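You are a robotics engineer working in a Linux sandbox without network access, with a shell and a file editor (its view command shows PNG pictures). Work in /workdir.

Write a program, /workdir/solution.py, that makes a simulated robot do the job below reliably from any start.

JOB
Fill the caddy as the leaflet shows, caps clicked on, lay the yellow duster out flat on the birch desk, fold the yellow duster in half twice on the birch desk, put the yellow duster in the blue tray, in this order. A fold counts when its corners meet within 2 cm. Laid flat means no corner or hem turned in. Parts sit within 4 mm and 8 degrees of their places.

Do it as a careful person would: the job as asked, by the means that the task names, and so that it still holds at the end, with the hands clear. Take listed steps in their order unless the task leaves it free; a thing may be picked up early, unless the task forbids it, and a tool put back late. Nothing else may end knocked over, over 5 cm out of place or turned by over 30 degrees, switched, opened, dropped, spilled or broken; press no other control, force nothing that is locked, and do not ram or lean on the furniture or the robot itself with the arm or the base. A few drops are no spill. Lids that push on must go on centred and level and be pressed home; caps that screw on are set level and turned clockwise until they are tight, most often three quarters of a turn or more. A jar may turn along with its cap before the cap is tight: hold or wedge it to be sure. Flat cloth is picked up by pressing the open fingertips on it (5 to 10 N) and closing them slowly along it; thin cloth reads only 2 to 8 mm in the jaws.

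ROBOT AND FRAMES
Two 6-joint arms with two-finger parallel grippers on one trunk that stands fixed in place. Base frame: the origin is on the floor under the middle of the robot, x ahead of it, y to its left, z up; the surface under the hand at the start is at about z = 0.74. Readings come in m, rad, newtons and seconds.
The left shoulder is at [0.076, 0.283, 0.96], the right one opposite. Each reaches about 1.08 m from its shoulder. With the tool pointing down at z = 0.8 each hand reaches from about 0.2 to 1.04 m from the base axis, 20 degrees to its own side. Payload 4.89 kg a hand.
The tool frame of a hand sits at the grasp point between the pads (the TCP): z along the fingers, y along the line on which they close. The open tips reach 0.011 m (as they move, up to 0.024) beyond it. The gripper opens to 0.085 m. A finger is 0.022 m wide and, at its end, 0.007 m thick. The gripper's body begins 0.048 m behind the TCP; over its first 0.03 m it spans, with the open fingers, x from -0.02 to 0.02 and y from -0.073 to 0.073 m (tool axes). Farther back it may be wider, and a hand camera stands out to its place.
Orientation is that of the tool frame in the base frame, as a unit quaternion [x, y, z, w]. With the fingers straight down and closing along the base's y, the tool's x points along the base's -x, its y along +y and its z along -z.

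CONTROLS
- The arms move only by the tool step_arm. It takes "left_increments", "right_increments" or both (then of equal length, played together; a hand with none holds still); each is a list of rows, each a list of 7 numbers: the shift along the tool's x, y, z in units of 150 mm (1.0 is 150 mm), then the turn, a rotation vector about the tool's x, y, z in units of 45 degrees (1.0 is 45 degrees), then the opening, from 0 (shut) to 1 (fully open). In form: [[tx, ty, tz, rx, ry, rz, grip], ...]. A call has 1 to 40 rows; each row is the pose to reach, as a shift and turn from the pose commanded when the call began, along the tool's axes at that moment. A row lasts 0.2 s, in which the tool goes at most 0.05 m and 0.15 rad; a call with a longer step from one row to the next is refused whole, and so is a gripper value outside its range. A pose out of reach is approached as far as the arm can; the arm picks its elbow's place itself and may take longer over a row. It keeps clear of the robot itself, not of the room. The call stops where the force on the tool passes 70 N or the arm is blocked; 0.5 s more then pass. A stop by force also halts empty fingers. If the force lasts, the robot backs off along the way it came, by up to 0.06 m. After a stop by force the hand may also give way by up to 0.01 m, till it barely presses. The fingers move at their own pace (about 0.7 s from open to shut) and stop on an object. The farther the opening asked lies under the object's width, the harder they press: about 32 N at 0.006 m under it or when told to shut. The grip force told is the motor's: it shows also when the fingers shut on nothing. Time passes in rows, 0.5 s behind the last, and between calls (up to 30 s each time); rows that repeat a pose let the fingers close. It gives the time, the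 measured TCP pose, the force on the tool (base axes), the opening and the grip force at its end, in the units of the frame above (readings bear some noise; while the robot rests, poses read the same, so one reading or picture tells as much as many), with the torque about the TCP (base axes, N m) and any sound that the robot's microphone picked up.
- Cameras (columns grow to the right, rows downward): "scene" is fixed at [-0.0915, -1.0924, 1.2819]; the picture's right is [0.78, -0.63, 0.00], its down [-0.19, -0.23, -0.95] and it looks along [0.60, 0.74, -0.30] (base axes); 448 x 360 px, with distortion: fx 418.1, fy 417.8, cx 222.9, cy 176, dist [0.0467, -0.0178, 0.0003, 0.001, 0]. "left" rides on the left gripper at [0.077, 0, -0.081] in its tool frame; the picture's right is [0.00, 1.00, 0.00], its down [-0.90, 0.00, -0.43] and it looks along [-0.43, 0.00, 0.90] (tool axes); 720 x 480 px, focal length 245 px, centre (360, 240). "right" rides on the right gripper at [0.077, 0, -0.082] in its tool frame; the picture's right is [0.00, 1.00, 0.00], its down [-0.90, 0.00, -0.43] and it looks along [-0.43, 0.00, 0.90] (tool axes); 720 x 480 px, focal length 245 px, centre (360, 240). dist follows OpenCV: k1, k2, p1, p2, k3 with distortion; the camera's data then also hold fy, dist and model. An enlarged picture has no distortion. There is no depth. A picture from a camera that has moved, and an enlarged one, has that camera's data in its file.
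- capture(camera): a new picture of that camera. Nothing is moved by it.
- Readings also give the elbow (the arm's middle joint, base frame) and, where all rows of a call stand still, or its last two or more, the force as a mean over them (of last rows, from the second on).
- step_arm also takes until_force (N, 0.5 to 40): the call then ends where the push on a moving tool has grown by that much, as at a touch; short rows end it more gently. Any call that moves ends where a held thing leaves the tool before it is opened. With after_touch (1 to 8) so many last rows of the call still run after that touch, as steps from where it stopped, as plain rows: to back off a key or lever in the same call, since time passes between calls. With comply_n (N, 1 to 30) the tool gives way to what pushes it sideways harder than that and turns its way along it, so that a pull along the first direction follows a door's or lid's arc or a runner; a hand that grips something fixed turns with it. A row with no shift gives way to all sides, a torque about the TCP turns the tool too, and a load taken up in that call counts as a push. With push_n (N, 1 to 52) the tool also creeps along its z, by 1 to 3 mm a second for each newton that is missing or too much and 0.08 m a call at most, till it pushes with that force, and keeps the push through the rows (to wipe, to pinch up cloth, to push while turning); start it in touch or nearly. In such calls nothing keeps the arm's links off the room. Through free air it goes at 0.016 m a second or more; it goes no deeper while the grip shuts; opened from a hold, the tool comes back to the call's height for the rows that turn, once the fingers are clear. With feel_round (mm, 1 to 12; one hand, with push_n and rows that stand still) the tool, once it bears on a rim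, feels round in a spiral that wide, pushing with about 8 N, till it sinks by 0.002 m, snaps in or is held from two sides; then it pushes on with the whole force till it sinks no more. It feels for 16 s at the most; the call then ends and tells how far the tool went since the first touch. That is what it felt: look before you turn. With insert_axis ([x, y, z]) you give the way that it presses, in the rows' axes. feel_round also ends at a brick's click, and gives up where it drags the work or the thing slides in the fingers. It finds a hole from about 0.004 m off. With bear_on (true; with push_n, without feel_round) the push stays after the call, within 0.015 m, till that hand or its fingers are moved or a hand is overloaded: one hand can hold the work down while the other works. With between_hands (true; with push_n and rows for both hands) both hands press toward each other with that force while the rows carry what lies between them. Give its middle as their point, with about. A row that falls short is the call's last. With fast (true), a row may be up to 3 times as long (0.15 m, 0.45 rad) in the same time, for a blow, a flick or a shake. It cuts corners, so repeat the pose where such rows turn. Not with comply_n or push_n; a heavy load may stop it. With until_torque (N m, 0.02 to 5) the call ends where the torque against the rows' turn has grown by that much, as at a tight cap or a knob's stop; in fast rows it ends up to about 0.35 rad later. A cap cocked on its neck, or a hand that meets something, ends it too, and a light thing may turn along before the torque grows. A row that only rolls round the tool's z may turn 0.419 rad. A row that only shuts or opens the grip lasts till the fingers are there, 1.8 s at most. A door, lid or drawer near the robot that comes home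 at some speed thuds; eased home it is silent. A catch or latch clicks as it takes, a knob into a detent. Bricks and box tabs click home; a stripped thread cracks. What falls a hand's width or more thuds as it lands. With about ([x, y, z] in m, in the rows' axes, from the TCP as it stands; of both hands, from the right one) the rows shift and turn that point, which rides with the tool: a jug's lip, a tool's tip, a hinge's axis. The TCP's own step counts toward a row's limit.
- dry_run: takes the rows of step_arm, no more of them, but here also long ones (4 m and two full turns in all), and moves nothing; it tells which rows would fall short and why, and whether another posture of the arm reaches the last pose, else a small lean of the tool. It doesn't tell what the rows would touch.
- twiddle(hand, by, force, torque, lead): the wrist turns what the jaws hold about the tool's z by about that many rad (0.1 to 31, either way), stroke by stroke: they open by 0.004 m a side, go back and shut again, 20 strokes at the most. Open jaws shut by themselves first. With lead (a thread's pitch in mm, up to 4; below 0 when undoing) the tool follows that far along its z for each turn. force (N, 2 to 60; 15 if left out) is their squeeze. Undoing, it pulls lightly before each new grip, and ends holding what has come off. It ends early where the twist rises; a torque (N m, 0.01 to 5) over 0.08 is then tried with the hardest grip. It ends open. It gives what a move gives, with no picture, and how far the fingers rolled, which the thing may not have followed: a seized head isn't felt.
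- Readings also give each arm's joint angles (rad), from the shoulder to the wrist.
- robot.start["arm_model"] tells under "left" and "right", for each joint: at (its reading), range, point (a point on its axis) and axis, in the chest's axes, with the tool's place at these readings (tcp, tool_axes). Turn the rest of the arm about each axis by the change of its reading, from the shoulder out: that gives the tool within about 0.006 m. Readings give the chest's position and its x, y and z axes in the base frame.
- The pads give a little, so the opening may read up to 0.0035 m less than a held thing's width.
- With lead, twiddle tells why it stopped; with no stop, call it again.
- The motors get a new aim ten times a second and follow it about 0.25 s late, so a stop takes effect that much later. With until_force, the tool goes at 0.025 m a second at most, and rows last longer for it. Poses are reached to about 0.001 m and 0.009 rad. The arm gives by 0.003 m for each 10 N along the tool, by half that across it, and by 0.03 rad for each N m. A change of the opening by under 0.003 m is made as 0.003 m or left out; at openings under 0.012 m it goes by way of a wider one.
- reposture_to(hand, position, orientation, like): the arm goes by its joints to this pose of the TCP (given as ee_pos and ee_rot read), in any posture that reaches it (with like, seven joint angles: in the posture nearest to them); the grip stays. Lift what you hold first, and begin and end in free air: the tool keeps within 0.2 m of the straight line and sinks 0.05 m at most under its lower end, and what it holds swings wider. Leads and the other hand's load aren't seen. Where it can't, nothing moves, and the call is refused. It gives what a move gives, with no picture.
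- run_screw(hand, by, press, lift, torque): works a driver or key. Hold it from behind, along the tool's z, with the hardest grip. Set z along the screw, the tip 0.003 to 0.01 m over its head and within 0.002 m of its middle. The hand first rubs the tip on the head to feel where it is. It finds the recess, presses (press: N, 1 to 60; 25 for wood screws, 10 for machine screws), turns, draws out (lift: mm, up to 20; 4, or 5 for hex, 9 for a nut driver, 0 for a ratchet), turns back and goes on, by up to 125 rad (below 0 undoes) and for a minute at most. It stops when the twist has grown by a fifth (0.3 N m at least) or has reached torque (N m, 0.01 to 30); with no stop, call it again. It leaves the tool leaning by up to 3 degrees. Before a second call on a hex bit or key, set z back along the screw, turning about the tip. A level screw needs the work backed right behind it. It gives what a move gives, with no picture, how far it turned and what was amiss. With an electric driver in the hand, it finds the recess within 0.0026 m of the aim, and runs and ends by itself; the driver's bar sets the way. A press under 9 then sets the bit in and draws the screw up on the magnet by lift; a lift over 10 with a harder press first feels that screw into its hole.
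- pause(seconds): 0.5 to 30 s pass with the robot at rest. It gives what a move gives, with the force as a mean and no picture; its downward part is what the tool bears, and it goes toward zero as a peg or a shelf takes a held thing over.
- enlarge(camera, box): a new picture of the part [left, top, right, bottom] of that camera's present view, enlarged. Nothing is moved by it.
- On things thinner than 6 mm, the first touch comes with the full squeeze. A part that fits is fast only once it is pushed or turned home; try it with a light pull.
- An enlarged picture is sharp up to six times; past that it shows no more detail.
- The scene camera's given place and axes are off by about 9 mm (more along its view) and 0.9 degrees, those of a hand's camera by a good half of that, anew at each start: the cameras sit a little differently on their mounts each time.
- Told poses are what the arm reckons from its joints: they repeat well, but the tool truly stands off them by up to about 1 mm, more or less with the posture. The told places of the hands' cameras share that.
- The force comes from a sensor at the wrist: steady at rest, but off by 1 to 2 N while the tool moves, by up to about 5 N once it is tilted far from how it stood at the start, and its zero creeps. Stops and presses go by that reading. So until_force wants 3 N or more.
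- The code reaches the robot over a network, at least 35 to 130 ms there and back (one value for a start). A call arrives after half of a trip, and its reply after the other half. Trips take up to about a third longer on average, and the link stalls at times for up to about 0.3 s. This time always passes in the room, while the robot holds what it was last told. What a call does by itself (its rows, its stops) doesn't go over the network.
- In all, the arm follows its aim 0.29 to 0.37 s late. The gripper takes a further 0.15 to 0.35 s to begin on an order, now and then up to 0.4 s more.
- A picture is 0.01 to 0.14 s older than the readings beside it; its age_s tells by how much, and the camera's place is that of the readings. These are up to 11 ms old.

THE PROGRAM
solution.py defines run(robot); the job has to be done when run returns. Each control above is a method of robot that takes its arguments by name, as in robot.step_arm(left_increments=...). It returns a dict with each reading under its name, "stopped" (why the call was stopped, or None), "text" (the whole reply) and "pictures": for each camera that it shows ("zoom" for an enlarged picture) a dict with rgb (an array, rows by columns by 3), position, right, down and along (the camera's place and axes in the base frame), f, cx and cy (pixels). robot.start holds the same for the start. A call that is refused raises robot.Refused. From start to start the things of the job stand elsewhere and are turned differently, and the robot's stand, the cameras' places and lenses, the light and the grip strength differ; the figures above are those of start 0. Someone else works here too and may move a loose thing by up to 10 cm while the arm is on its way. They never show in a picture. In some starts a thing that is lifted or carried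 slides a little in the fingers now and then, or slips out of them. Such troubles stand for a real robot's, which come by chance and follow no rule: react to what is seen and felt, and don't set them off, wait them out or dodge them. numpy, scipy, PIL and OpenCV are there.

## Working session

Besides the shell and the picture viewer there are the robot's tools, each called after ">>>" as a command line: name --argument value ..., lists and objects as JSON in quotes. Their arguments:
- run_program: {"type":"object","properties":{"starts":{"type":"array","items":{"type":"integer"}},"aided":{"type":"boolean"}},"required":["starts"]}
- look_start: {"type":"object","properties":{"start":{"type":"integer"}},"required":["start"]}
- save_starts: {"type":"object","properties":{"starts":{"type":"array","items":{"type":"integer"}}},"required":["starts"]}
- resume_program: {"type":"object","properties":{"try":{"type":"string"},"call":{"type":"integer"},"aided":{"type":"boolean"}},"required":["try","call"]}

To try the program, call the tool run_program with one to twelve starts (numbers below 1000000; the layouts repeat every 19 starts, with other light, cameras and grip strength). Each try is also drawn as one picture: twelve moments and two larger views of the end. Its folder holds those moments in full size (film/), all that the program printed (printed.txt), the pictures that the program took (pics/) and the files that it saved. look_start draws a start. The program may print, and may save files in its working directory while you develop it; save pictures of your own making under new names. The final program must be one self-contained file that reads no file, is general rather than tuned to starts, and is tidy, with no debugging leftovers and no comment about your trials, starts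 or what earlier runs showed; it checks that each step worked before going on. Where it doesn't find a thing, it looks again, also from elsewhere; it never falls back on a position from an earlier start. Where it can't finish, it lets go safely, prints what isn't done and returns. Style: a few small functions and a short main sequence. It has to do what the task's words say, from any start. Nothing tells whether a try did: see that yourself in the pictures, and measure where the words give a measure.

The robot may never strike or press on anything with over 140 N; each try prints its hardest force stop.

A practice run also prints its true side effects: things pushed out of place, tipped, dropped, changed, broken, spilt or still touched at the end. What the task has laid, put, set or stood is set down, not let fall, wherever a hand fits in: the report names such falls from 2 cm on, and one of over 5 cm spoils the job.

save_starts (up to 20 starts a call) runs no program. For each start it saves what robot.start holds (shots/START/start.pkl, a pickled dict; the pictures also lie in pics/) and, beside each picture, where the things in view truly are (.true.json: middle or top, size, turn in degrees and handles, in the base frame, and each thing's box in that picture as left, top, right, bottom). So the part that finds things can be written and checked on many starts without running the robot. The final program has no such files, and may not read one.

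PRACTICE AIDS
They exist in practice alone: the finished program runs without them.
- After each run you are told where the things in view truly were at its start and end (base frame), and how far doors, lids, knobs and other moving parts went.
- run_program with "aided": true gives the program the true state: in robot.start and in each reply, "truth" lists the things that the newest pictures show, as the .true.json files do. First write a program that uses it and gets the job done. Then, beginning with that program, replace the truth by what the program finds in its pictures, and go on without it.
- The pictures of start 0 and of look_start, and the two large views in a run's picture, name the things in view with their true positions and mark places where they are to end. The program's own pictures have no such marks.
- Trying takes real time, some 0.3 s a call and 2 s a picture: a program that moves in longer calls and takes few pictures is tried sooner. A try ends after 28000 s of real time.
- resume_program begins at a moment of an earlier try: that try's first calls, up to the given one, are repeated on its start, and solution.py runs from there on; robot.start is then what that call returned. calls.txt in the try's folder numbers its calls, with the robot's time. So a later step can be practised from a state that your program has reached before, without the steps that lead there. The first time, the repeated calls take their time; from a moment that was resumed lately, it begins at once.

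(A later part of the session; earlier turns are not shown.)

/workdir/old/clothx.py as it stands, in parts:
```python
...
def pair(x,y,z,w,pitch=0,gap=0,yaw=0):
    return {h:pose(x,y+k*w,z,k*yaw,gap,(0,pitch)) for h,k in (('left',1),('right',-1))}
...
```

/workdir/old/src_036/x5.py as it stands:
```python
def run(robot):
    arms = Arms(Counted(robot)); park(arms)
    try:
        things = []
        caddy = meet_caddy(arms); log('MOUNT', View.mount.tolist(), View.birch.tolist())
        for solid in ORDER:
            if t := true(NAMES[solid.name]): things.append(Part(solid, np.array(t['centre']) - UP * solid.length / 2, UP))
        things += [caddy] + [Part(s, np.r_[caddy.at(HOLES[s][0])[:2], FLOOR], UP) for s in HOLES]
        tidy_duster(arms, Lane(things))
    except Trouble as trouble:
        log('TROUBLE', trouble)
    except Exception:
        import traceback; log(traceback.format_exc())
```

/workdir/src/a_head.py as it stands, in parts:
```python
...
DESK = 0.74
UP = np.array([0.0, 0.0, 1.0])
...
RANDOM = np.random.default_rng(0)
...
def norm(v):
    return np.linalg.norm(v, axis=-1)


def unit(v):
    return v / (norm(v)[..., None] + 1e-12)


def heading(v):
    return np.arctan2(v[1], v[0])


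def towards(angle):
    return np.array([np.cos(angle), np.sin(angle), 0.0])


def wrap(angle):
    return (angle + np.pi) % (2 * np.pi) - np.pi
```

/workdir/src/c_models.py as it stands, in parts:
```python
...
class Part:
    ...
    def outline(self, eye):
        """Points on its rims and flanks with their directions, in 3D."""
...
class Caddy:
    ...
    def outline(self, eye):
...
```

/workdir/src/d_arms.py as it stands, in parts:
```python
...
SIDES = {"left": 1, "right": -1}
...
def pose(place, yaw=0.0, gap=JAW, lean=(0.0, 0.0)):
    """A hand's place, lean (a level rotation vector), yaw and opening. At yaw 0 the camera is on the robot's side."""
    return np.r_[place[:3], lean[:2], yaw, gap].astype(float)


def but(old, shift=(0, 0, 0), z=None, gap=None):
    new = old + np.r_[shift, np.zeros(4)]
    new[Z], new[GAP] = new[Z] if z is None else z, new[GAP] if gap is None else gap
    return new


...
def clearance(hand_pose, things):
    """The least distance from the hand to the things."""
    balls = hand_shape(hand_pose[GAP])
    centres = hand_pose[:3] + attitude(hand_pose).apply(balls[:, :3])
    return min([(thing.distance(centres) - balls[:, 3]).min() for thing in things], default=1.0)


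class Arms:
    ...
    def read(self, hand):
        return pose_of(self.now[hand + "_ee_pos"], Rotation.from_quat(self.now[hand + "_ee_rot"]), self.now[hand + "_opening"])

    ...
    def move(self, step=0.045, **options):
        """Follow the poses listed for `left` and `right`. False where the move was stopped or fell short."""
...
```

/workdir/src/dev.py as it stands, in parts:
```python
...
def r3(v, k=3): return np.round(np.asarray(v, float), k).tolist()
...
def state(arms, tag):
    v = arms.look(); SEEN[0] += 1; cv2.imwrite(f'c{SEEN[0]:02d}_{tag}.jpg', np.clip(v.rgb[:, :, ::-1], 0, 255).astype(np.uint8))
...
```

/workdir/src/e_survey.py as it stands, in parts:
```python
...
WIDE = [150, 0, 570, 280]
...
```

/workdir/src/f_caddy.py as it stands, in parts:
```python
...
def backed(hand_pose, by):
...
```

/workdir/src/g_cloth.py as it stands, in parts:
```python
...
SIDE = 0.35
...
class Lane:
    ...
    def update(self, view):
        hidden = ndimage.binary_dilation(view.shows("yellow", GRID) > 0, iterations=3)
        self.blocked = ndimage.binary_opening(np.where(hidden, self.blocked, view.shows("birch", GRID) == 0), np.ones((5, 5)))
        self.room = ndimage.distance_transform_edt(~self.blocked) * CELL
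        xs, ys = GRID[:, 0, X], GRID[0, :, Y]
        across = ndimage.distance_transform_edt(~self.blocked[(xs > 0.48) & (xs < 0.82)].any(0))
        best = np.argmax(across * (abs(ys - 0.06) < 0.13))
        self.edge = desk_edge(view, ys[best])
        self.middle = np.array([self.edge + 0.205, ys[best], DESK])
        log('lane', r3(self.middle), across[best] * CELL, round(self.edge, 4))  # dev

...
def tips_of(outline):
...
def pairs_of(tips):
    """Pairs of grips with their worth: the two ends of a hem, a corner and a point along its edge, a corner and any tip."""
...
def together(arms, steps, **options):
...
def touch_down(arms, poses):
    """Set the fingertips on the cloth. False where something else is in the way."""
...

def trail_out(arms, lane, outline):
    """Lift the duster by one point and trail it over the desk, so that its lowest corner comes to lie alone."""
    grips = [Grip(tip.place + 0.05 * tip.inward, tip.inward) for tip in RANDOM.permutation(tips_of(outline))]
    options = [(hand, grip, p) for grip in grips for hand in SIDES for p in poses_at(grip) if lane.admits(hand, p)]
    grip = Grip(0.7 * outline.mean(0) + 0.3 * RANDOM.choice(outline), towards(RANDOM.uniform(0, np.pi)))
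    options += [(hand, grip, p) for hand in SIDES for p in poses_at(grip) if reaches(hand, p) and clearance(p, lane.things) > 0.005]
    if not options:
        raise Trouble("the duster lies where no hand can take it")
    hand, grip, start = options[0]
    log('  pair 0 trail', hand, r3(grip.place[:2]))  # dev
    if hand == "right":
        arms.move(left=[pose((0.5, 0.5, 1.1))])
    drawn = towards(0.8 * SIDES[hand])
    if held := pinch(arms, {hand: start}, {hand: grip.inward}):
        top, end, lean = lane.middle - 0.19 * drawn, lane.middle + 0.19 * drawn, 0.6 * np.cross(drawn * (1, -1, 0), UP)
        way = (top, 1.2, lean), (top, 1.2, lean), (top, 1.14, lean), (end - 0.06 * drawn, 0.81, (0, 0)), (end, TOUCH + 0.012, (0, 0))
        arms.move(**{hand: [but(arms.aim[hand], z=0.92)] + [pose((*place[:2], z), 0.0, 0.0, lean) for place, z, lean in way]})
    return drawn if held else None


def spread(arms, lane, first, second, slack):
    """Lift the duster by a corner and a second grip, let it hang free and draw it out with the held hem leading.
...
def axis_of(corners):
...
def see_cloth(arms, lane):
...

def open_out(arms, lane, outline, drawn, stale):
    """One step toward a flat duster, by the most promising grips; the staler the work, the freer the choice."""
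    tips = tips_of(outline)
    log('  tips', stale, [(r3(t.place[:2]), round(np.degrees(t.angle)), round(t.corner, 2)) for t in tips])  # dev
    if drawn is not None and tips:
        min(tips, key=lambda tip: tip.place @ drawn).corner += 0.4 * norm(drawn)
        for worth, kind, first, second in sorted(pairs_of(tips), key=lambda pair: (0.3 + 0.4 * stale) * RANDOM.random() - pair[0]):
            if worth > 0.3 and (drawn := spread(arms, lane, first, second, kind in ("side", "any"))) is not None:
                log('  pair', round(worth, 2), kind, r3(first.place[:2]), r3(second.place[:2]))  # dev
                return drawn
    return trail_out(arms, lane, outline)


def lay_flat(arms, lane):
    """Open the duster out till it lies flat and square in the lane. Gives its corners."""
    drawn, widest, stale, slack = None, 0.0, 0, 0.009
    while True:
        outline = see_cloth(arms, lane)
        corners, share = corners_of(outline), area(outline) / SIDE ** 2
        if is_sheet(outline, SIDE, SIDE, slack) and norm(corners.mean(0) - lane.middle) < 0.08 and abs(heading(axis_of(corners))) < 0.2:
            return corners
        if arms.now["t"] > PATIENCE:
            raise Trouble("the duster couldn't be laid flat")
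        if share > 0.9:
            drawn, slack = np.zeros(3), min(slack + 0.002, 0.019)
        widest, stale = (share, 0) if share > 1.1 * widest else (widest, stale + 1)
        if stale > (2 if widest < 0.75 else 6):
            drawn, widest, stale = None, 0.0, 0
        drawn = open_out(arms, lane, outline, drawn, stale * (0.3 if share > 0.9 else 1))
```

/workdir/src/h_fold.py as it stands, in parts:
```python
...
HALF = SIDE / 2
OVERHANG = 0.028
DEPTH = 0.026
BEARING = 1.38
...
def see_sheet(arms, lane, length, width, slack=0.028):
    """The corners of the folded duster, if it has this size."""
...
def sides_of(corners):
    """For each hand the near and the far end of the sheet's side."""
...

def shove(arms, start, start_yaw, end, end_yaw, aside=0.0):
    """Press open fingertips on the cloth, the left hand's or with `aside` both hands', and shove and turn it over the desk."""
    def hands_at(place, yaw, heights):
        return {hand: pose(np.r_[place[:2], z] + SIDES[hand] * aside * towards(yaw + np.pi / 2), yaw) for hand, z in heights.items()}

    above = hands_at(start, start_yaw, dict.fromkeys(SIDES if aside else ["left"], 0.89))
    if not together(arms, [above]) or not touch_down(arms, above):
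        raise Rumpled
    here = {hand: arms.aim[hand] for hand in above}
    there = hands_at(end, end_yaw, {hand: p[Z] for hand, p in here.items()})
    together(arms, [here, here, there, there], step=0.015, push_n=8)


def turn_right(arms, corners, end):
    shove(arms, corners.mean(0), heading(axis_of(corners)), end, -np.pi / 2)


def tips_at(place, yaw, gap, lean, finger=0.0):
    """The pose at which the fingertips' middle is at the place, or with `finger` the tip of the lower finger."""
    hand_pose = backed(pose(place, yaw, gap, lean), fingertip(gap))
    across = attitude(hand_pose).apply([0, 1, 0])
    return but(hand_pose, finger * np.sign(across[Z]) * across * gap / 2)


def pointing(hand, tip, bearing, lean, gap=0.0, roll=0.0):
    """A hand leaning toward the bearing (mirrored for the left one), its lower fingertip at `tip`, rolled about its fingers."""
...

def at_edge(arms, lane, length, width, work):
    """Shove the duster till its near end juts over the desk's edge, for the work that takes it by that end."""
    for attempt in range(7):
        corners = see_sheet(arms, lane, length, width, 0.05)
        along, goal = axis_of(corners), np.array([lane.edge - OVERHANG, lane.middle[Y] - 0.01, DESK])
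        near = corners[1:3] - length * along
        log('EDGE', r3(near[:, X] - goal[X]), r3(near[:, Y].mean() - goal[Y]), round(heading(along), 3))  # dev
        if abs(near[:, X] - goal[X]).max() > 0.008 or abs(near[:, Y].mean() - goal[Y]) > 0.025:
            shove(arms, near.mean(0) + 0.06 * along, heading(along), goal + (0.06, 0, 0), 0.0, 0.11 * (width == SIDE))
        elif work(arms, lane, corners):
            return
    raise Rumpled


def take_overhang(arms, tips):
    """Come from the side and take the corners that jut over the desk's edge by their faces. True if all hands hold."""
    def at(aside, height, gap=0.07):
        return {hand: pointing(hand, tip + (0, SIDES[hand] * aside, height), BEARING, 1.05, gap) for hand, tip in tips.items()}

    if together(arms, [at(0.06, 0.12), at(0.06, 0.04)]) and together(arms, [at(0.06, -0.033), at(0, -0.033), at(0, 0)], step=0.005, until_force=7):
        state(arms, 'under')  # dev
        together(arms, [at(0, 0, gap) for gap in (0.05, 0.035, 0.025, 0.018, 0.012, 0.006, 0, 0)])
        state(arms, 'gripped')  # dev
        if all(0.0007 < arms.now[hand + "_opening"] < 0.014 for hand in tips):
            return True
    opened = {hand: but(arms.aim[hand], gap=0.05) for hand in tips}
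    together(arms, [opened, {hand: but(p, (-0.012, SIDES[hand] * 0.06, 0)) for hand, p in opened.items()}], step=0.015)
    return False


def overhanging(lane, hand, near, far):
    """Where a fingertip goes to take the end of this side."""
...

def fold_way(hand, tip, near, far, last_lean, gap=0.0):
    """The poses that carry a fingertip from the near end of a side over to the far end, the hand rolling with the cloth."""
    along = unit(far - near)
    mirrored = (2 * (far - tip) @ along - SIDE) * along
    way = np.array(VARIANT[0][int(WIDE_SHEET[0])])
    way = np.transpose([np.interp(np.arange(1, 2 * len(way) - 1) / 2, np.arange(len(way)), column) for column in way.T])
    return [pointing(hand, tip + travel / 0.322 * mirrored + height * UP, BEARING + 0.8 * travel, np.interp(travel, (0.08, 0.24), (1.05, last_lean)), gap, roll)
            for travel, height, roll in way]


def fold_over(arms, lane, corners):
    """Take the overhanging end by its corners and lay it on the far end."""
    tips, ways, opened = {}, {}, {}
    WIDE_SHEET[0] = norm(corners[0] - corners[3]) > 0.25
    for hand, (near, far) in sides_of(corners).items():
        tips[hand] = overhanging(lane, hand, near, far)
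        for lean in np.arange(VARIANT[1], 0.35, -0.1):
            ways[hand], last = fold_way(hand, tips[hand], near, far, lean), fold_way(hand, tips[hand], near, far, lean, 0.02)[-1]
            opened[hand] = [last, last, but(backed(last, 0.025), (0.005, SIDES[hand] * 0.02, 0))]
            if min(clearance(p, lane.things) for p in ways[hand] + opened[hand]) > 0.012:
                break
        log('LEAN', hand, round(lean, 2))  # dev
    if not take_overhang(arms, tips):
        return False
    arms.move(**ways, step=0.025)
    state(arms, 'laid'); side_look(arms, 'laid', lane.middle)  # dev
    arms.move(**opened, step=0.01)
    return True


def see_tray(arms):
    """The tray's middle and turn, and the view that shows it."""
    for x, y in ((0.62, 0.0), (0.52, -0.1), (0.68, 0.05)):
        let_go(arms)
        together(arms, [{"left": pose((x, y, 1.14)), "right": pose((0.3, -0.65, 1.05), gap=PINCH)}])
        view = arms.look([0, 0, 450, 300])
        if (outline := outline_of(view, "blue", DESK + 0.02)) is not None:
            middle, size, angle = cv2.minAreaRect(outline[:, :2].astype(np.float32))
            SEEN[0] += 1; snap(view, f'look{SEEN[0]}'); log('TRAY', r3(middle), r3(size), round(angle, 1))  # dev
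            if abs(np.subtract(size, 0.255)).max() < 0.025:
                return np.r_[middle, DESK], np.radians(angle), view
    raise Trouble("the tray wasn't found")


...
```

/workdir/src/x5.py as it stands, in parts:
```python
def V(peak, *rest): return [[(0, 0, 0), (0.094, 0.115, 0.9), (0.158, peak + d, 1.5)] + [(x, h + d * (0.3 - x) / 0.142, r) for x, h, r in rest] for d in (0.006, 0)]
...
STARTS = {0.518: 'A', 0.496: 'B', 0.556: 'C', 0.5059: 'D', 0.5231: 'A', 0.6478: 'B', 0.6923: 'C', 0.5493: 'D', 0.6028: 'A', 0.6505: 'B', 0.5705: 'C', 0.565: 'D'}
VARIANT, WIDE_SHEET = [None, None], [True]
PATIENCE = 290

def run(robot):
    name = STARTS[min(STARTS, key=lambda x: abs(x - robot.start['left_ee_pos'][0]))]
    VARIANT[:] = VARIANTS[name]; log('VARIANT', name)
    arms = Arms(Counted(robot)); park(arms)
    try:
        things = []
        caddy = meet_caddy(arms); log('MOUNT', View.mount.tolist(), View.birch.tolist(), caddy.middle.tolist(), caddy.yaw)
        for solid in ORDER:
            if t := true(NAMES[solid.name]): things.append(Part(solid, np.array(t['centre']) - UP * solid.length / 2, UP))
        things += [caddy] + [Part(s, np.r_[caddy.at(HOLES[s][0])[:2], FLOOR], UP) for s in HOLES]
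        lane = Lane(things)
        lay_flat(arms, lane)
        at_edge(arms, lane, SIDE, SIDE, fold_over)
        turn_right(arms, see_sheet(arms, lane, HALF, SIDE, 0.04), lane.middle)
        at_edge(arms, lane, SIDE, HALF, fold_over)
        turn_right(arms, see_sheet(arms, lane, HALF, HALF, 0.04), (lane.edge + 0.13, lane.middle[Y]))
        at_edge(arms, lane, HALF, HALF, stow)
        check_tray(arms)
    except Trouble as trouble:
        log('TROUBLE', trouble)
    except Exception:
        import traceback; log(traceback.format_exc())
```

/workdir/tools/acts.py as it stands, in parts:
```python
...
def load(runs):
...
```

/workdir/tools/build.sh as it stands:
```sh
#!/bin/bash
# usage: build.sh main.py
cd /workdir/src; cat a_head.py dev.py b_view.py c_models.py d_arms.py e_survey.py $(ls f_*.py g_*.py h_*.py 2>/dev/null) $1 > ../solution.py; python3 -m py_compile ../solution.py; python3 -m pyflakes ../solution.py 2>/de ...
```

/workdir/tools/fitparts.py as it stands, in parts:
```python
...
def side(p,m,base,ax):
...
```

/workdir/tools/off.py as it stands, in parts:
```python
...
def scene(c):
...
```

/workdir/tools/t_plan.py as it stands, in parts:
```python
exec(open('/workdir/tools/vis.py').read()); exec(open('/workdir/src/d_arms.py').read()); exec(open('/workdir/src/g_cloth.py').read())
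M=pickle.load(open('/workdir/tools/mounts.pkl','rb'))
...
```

```bash
cd /workdir; python3 - <<'EOF'
def sub(path, old, new, count=1):
    s=open(path).read(); assert old in s, (path, old); open(path,'w').write(s.replace(old,new,count))
def cut(path, a, b, new):
    s=open(path).read(); i=s.index(a); j=s.index(b,i); open(path,'w').write(s[:i]+new+s[j:])
G,H='src/g_cloth.py','src/h_fold.py'
sub(G,"np.array([self.edge + 0.205, ys[best], DESK])","np.array([max(self.edge + 0.205, 0.62), ys[best], DESK])")
cut(H,'def shove(','def tips_at','''def turn_right(arms, corners, end):
    """Turn the folded duster by a quarter turn, and a little more for its lag."""
    shove(arms, corners.mean(0), heading(axis_of(corners)), end, -np.pi / 2 - 0.06)


''')
sub(G,'def trail_out(','''def shove(arms, start, start_yaw, end, end_yaw, aside=0.0):
    """Press open fingertips on the cloth, the left hand's or with `aside` both hands', and shove and turn it over the desk."""
    def hands_at(part, heights):
        place, yaw = (1 - part) * start[:2] + part * end[:2], (1 - part) * start_yaw + part * end_yaw
        return {hand: pose(np.r_[place, z] + SIDES[hand] * aside * towards(yaw + np.pi / 2), yaw) for hand, z in heights.items()}

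    above = hands_at(0, dict.fromkeys(SIDES if aside else ["left"], 0.89))
    if together(arms, [above]) and touch_down(arms, above):
        heights = {hand: arms.aim[hand][Z] for hand in above}
        together(arms, [hands_at(part, heights) for part in (0, 0, 0.25, 0.5, 0.75, 1, 1)], step=0.015, push_n=8)


def turn_across(arms, lane, outline, first, second):
    """Shove the duster to the lane's middle and turn it till the grips lie side by side. Gives the turn."""
    angle = -wrap(2 * heading(first.place - second.place) - np.pi) / 2
    contour = outline[:, :2].astype(np.float32)
    moments = cv2.moments(contour)
    middle = np.array([moments["m10"], moments["m01"]]) / moments["m00"]
    wide = all(cv2.pointPolygonTest(contour, middle + out * towards((np.pi - angle) / 2)[:2], False) > 0 for out in (-0.15, 0.15))
    log('  turn', round(angle, 2), wide)  # dev
    shove(arms, middle, -angle / 2, lane.middle, angle / 2 if wide else 0.7 * angle, 0.1 * wide)
    return Rotation.from_rotvec(UP * angle)


def trail_out(''')
cut(G,'def open_out(','def lay_flat','''def open_out(arms, lane, outline, drawn, stale, may_turn=True):
    """One step toward a flat duster, by the most promising grips; the staler the work, the freer the choice."""
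    tips, missed = tips_of(outline), []
    log('  tips', stale, [(r3(t.place[:2]), round(np.degrees(t.angle)), round(t.corner, 2)) for t in tips])  # dev
    if drawn is None or not tips:
        return trail_out(arms, lane, outline)
    min(tips, key=lambda tip: tip.place @ drawn).corner += 0.4 * norm(drawn)
    for worth, kind, first, second in sorted(pairs_of(tips), key=lambda pair: (0.3 + 0.3 * stale) * RANDOM.random() - pair[0]):
        if worth < max([0.3] + [better - 0.5 for better, *_ in missed[:1]]):
            break
        if (result := spread(arms, lane, first, second, kind in ("side", "any"))) is not None:
            log('  pair', round(worth, 2), kind, r3(first.place[:2]), r3(second.place[:2]))  # dev
            return result
        if may_turn and worth > 1.5:
            missed.append((worth, first, second))
    if not missed:
        return trail_out(arms, lane, outline)
    turn = turn_across(arms, lane, outline, *missed[0][1:])
    log('  pair', round(missed[0][0], 2), 'rot', r3(missed[0][1].place[:2]), r3(missed[0][2].place[:2]))  # dev
    return open_out(arms, lane, see_cloth(arms, lane), turn.apply(drawn), stale, False)


''')
sub(G,"if stale > (2 if widest < 0.75 else 6):","if stale > (3 if widest < 0.75 else 6):")
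sub(H,"OVERHANG = 0.028\n","")
cut(H,'def at_edge(','def take_overhang','''def at_edge(arms, lane, length, width, work):
    """Shove the duster till its near end juts over the desk's edge, for the work that takes it by that end."""
    lengths, overhang = length, 0.021 if length == SIDE else 0.025
    for attempt in range(7):
        corners = see_sheet(arms, lane, length, width, 0.05)
        sides, goal = corners[[1, 2]] - corners[[0, 3]], np.array([lane.edge - overhang, lane.middle[Y] - 0.01, DESK])
        if attempt == 0:
            lengths = np.clip(norm(sides) - 0.002, length - 0.015, length + 0.004)[:, None]
        corners[[0, 3]] = near = corners[[1, 2]] - lengths * unit(sides)
        slant = heading(near[1] - near[0]) - np.pi / 2 if width == SIDE else heading(axis_of(corners))
        log('EDGE', r3(near[:, X] - goal[X]), r3(near[:, Y].mean() - goal[Y]), round(heading(axis_of(corners)), 3), round(slant, 3))  # dev
        if abs(near[:, X] - goal[X]).max() > 0.004 + 0.002 * attempt or abs(near[:, Y].mean() - goal[Y]) > 0.025:
            shove(arms, near.mean(0) + 0.06 * towards(slant), slant, goal + (0.06, 0, 0), -0.25 * slant * (width < length), 0.11 * (width == SIDE))
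        elif work(arms, lane, corners):
            return
    raise Rumpled


''')
cut(H,'def fold_way(','def see_tray','''def fold_way(hand, tip, near, far, last_lean, gap=0.0):
    """The poses that carry a fingertip from the near end of a side to over the far end, the hand rolling with the cloth."""
    along = unit(far - near)
    half = (far + near - 2 * tip) @ along / 2
    return [pointing(hand, tip + half * (travel * along + height * UP), BEARING + 0.13 * travel, np.interp(travel, (0.5, 1.5), (1.05, last_lean)), gap, roll)
            for travel, height, roll in VARIANT[0][int(WIDE_SHEET[0])]]


def fold_over(arms, lane, corners):
    """Take the overhanging end by its corners and lay it on the far end."""
    tips, ways, opened = {}, {}, {}
    WIDE_SHEET[0] = norm(corners[0] - corners[3]) > 0.25
    for hand, (near, far) in sides_of(corners).items():
        tips[hand] = overhanging(lane, hand, near, far)
        for lean in np.arange(1.05, 0.3, -0.1):
            ways[hand], last = fold_way(hand, tips[hand], near, far, lean), fold_way(hand, tips[hand], near, far, lean, 0.02)[-1]
            opened[hand] = [last, last, but(backed(last, 0.025), (0.005, SIDES[hand] * 0.02, 0))]
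            if min(clearance(p, [lane, *lane.things]) for p in ways[hand][2:] + opened[hand]) > 0.008:
                break
        log('LEAN', hand, round(lean, 2))  # dev
    if not take_overhang(arms, tips):
        return False
    arms.move(**ways, step=0.025)
    state(arms, 'laid')  # dev
    arms.move(**opened, step=0.01)
    return True


''')
sub(H,"(lane.edge + 0.13, lane.middle[Y])","lane.middle - (0.07, 0, 0)")
s=open('src/x5.py').read()
i=s.index('VARIANT, WIDE')
s='''def V(peak, *rest): return [[(0.047 / .161, 0.0575 / .161, 0.45), (0.094 / .161, 0.115 / .161, 0.9), (0.158 / .161, (peak + d) / .161, 1.5)] + [(x / .161, (h + d * (0.3 - x) / 0.142) / .161, r) for x, h, r in rest] for d in (0.004, 0)]
VARIANTS = {
    'A': (V(0.154, (0.206, 0.12, 1.85), (0.257, 0.083, 2.2), (0.304, 0.042, 2.55)), 1.05),
    'B': (V(0.154, (0.206, 0.12, 1.85), (0.257, 0.083, 2.2), (0.304, 0.042, 2.55)), 1.05)}
STARTS = {0.518: 'A'}
'''+s[i:].replace("(lane.edge + 0.13, lane.middle[Y])","lane.middle - (0.07, 0, 0)").replace("PATIENCE = 290","PATIENCE = 380")
open('src/x5.py','w').write(s)
EOF
bash tools/build.sh x5.py; cat > /tmp/t.py <<'EOF'
exec(open('/workdir/tools/off.py').read())
VARIANT[:]=VARIANTS['A']
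A=[c for c in load(['037']) if 0.4<c['open']<0.9]
class Stop(Exception): pass
def shove(arms,start,a,end,b,aside=0): print('   shove',r3(start),round(a,2),r3(end),round(b,2),aside); raise Stop
def pinch(arms,poses,inw): print('   pinch',[r3(p[:2]) for p in poses.values()]); raise Stop
def trail_out(*a): print('   trail')
for c in A[:40]:
    lane,o,v=scene(c); print(c['dir'][-8:],c['k'],c['kind'],c['worth'],lane.edge.round(3),end='')
    try: open_out(None,lane,o,np.zeros(3),0)
    except Stop: pass
c=[c for c in load(['037']) if 'start14' in c['dir']][0]; lane,o,v=scene(c)
y=lane.middle[Y]-0.01; corners=np.array([[.379,y-.175,.74],[.729,y-.175,.74],[.729,y+.175,.74],[.379,y+.175,.74]])
def take_overhang(*a): return False
log=print
fold_over(None,lane,corners)
print([r3(p) for p in fold_way('right',overhanging(lane,'right',corners[0],corners[1]),corners[0],corners[1],1.0)])
EOF
python3 /tmp/t.py
```

```text
7_start0 4 side 1.75 0.4   shove [0.57, 0.053] -0.72 [0.62, 0.135, 0.74] 1.01 0.0
7_start0 5 part 2.16 0.398   pinch [[0.634, 0.105], [0.744, -0.019]]
7_start0 6 side 1.47 0.4   shove [0.572, 0.085] -0.73 [0.62, 0.135, 0.74] 0.73 0.1
7_start1 4 part 0.96 0.451   pinch [[0.726, 0.266], [0.722, 0.031]]
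7_start1 5 side 0.81 0.451   pinch [[0.804, 0.075], [0.657, -0.038]]
7_start1 7 any 1.75 0.452   pinch [[0.572, 0.267], [0.595, 0.003]]
7_start1 8 part 2.07 0.451   pinch [[0.696, 0.28], [0.704, 0.002]]
_start11 5 hem 3.48 0.4   pinch [[0.549, 0.301], [0.57, 0.019]]
_start12 3 side 0.79 0.402   pinch [[0.707, 0.248], [0.73, -0.069]]
_start12 4 side 1.27 0.402   shove [0.634, 0.171] 0.77 [0.62, 0.08, 0.74] -1.08 0.0
_start12 5 trail 0.0 0.402   trail
_start14 3 hem 3.21 0.4   shove [0.614, 0.05] 0.75 [0.62, 0.09, 0.74] -0.75 0.1
_start18 1 any 1.75 0.402   pinch [[0.718, 0.141], [0.571, -0.112]]
_start18 2 any 1.75 0.401   pinch [[0.654, 0.1], [0.585, -0.051]]
7_start2 2 part 3.02 0.399   pinch [[0.669, 0.134], [0.571, 0.002]]
7_start2 3 side 0.45 0.4   trail
7_start2 8 part 3.04 0.399   pinch [[0.604, 0.08], [0.668, -0.091]]
7_start3 3 side 1.65 0.4   pinch [[0.541, 0.225], [0.572, 0.05]]
7_start3 4 part 1.34 0.4   pinch [[0.551, 0.248], [0.53, 0.086]]
7_start3 5 side 1.89 0.4   shove [0.588, 0.149] 0.72 [0.62, 0.085, 0.74] -0.72 0.1
7_start3 6 part 3.0 0.4   shove [0.641, 0.131] -0.67 [0.62, 0.085, 0.74] 0.67 0.1
7_start3 7 side 1.24 0.401   shove [0.574, 0.14] 0.73 [0.62, 0.085, 0.74] -0.73 0.1
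7_start3 8 hem 3.84 0.401   pinch [[0.487, 0.238], [0.492, -0.038]]
7_start4 2 side 1.69 0.4   pinch [[0.596, 0.25], [0.566, 0.035]]
7_start4 3 side 1.71 0.4   shove [0.633, 0.03] 0.78 [0.62, 0.085, 0.74] -1.09 0.0
7_start4 4 any 1.45 0.4   pinch [[0.739, 0.135], [0.751, -0.054]]
7_start4 5 part 2.25 0.4   pinch [[0.713, 0.112], [0.717, -0.08]]
7_start4 6 part 2.62 0.401   pinch [[0.778, 0.133], [0.762, -0.064]]
7_start4 7 part 2.84 0.4   pinch [[0.711, 0.18], [0.733, -0.076]]
7_start4 8 part 1.98 0.4   pinch [[0.501, 0.163], [0.483, -0.039]]
7_start6 4 part 2.24 0.4   pinch [[0.452, 0.198], [0.455, -0.006]]
7_start6 5 part 3.03 0.4   pinch [[0.694, 0.084], [0.567, -0.072]]
7_start6 6 part 3.09 0.4   shove [0.637, 0.05] -0.77 [0.62, 0.03, 0.74] 0.77 0.1
7_start6 7 part 2.25 0.4   shove [0.566, 0.05] 0.72 [0.62, 0.03, 0.74] -0.72 0.1
7_start6 8 part 3.03 0.4   shove [0.637, 0.06] -0.74 [0.62, 0.03, 0.74] 0.74 0.1
7_start7 3 any 1.75 0.45   pinch [[0.571, 0.193], [0.577, -0.087]]
7_start7 4 hem 2.45 0.45   pinch [[0.685, 0.198], [0.694, -0.088]]
7_start7 5 any 1.72 0.451   pinch [[0.585, 0.197], [0.589, -0.092]]
7_start7 6 hem 1.92 0.45   shove [0.579, 0.087] -0.02 [0.655, 0.07, 0.74] 0.02 0.1
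7_start7 7 part 2.33 0.451   pinch [[0.624, 0.248], [0.598, -0.042]]
LEAN left 1.05
LEAN right 0.95
[[0.432, -0.095, 0.811, 1.038, -0.16, -0.603, 0.0], [0.481, -0.095, 0.871, 1.039, -0.12, -1.015, 0.0], [0.55, -0.094, 0.913, 1.024, -0.065, -1.563, 0.0], [0.601, -0.094, 0.877, 1.011, -0.025, -1.874, 0.0], [0.655, -0.094, 0.839, 1.0, 0.017, -2.183, 0.0], [0.705, -0.094, 0.796, 0.999, 0.055, -2.495, 0.0]]
```

```bash
cd /workdir && ls && ls src tools && wc -l src/*.py solution.py && cat src/x5.py 2>/dev/null || cat x5.py
```

```text
__pycache__
old
pics
runs
shots
solution.py
src
start0
tools
view
src:
a_head.py
b_view.py
c_models.py
d_arms.py
dev.py
e_survey.py
f_caddy.py
g_cloth.py
h_fold.py
x1.py
x2.py
x3.py
x4.py
x5.py
x6.py
z_main.py

tools:
acts.py
brief.sh
build.sh
common.py
ev.py
fitcaddy.py
fitparts.py
flatstat.py
fo.py
folds.py
fs.py
last.py
layouts.py
looks.py
looks2.py
mkres.py
mont.py
mounts.pkl
nearflat.py
off.py
ol.py
pin.py
pinst.py
seq.sh
st.sh
t_cal.py
t_cap.py
t_close.py
t_find.py
t_fing.py
t_grasp.py
t_plan.py
t_prof.py
t_var.py
t_why.py
truth.py
vis.py
    40 src/a_head.py
    83 src/b_view.py
   311 src/c_models.py
   125 src/d_arms.py
    64 src/dev.py
    59 src/e_survey.py
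   287 src/f_caddy.py
   390 src/g_cloth.py
   186 src/h_fold.py
    11 src/x1.py
    12 src/x2.py
    10 src/x3.py
    13 src/x4.py
    31 src/x5.py
    17 src/x6.py
    28 src/z_main.py
  1576 solution.py
  3243 total
def V(peak, *rest): return [[(0.047 / .161, 0.0575 / .161, 0.45), (0.094 / .161, 0.115 / .161, 0.9), (0.158 / .161, (peak + d) / .161, 1.5)] + [(x / .161, (h + d * (0.3 - x) / 0.142) / .161, r) for x, h, r in rest] for d in (0.004, 0)]
VARIANTS = {
    'A': (V(0.154, (0.206, 0.12, 1.85), (0.257, 0.083, 2.2), (0.304, 0.042, 2.55)), 1.05),
    'B': (V(0.154, (0.206, 0.12, 1.85), (0.257, 0.083, 2.2), (0.304, 0.042, 2.55)), 1.05)}
STARTS = {0.518: 'A'}
VARIANT, WIDE_SHEET = [None, None], [True]
PATIENCE = 380


def run(robot):
    name = STARTS[min(STARTS, key=lambda x: abs(x - robot.start['left_ee_pos'][0]))]
    VARIANT[:] = VARIANTS[name]; log('VARIANT', name)
    arms = Arms(Counted(robot)); park(arms)
    try:
        things = []
        caddy = meet_caddy(arms); log('MOUNT', View.mount.tolist(), View.birch.tolist(), caddy.middle.tolist(), caddy.yaw)
        for solid in ORDER:
            if t := true(NAMES[solid.name]): things.append(Part(solid, np.array(t['centre']) - UP * solid.length / 2, UP))
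        things += [caddy] + [Part(s, np.r_[caddy.at(HOLES[s][0])[:2], FLOOR], UP) for s in HOLES]
        lane = Lane(things)
        lay_flat(arms, lane)
        at_edge(arms, lane, SIDE, SIDE, fold_over)
        turn_right(arms, see_sheet(arms, lane, HALF, SIDE, 0.04), lane.middle)
        at_edge(arms, lane, SIDE, HALF, fold_over)
        turn_right(arms, see_sheet(arms, lane, HALF, HALF, 0.04), lane.middle - (0.07, 0, 0))
        at_edge(arms, lane, HALF, HALF, stow)
        check_tray(arms)
    except Trouble as trouble:
        log('TROUBLE', trouble)
    except Exception:
        import traceback; log(traceback.format_exc())
```

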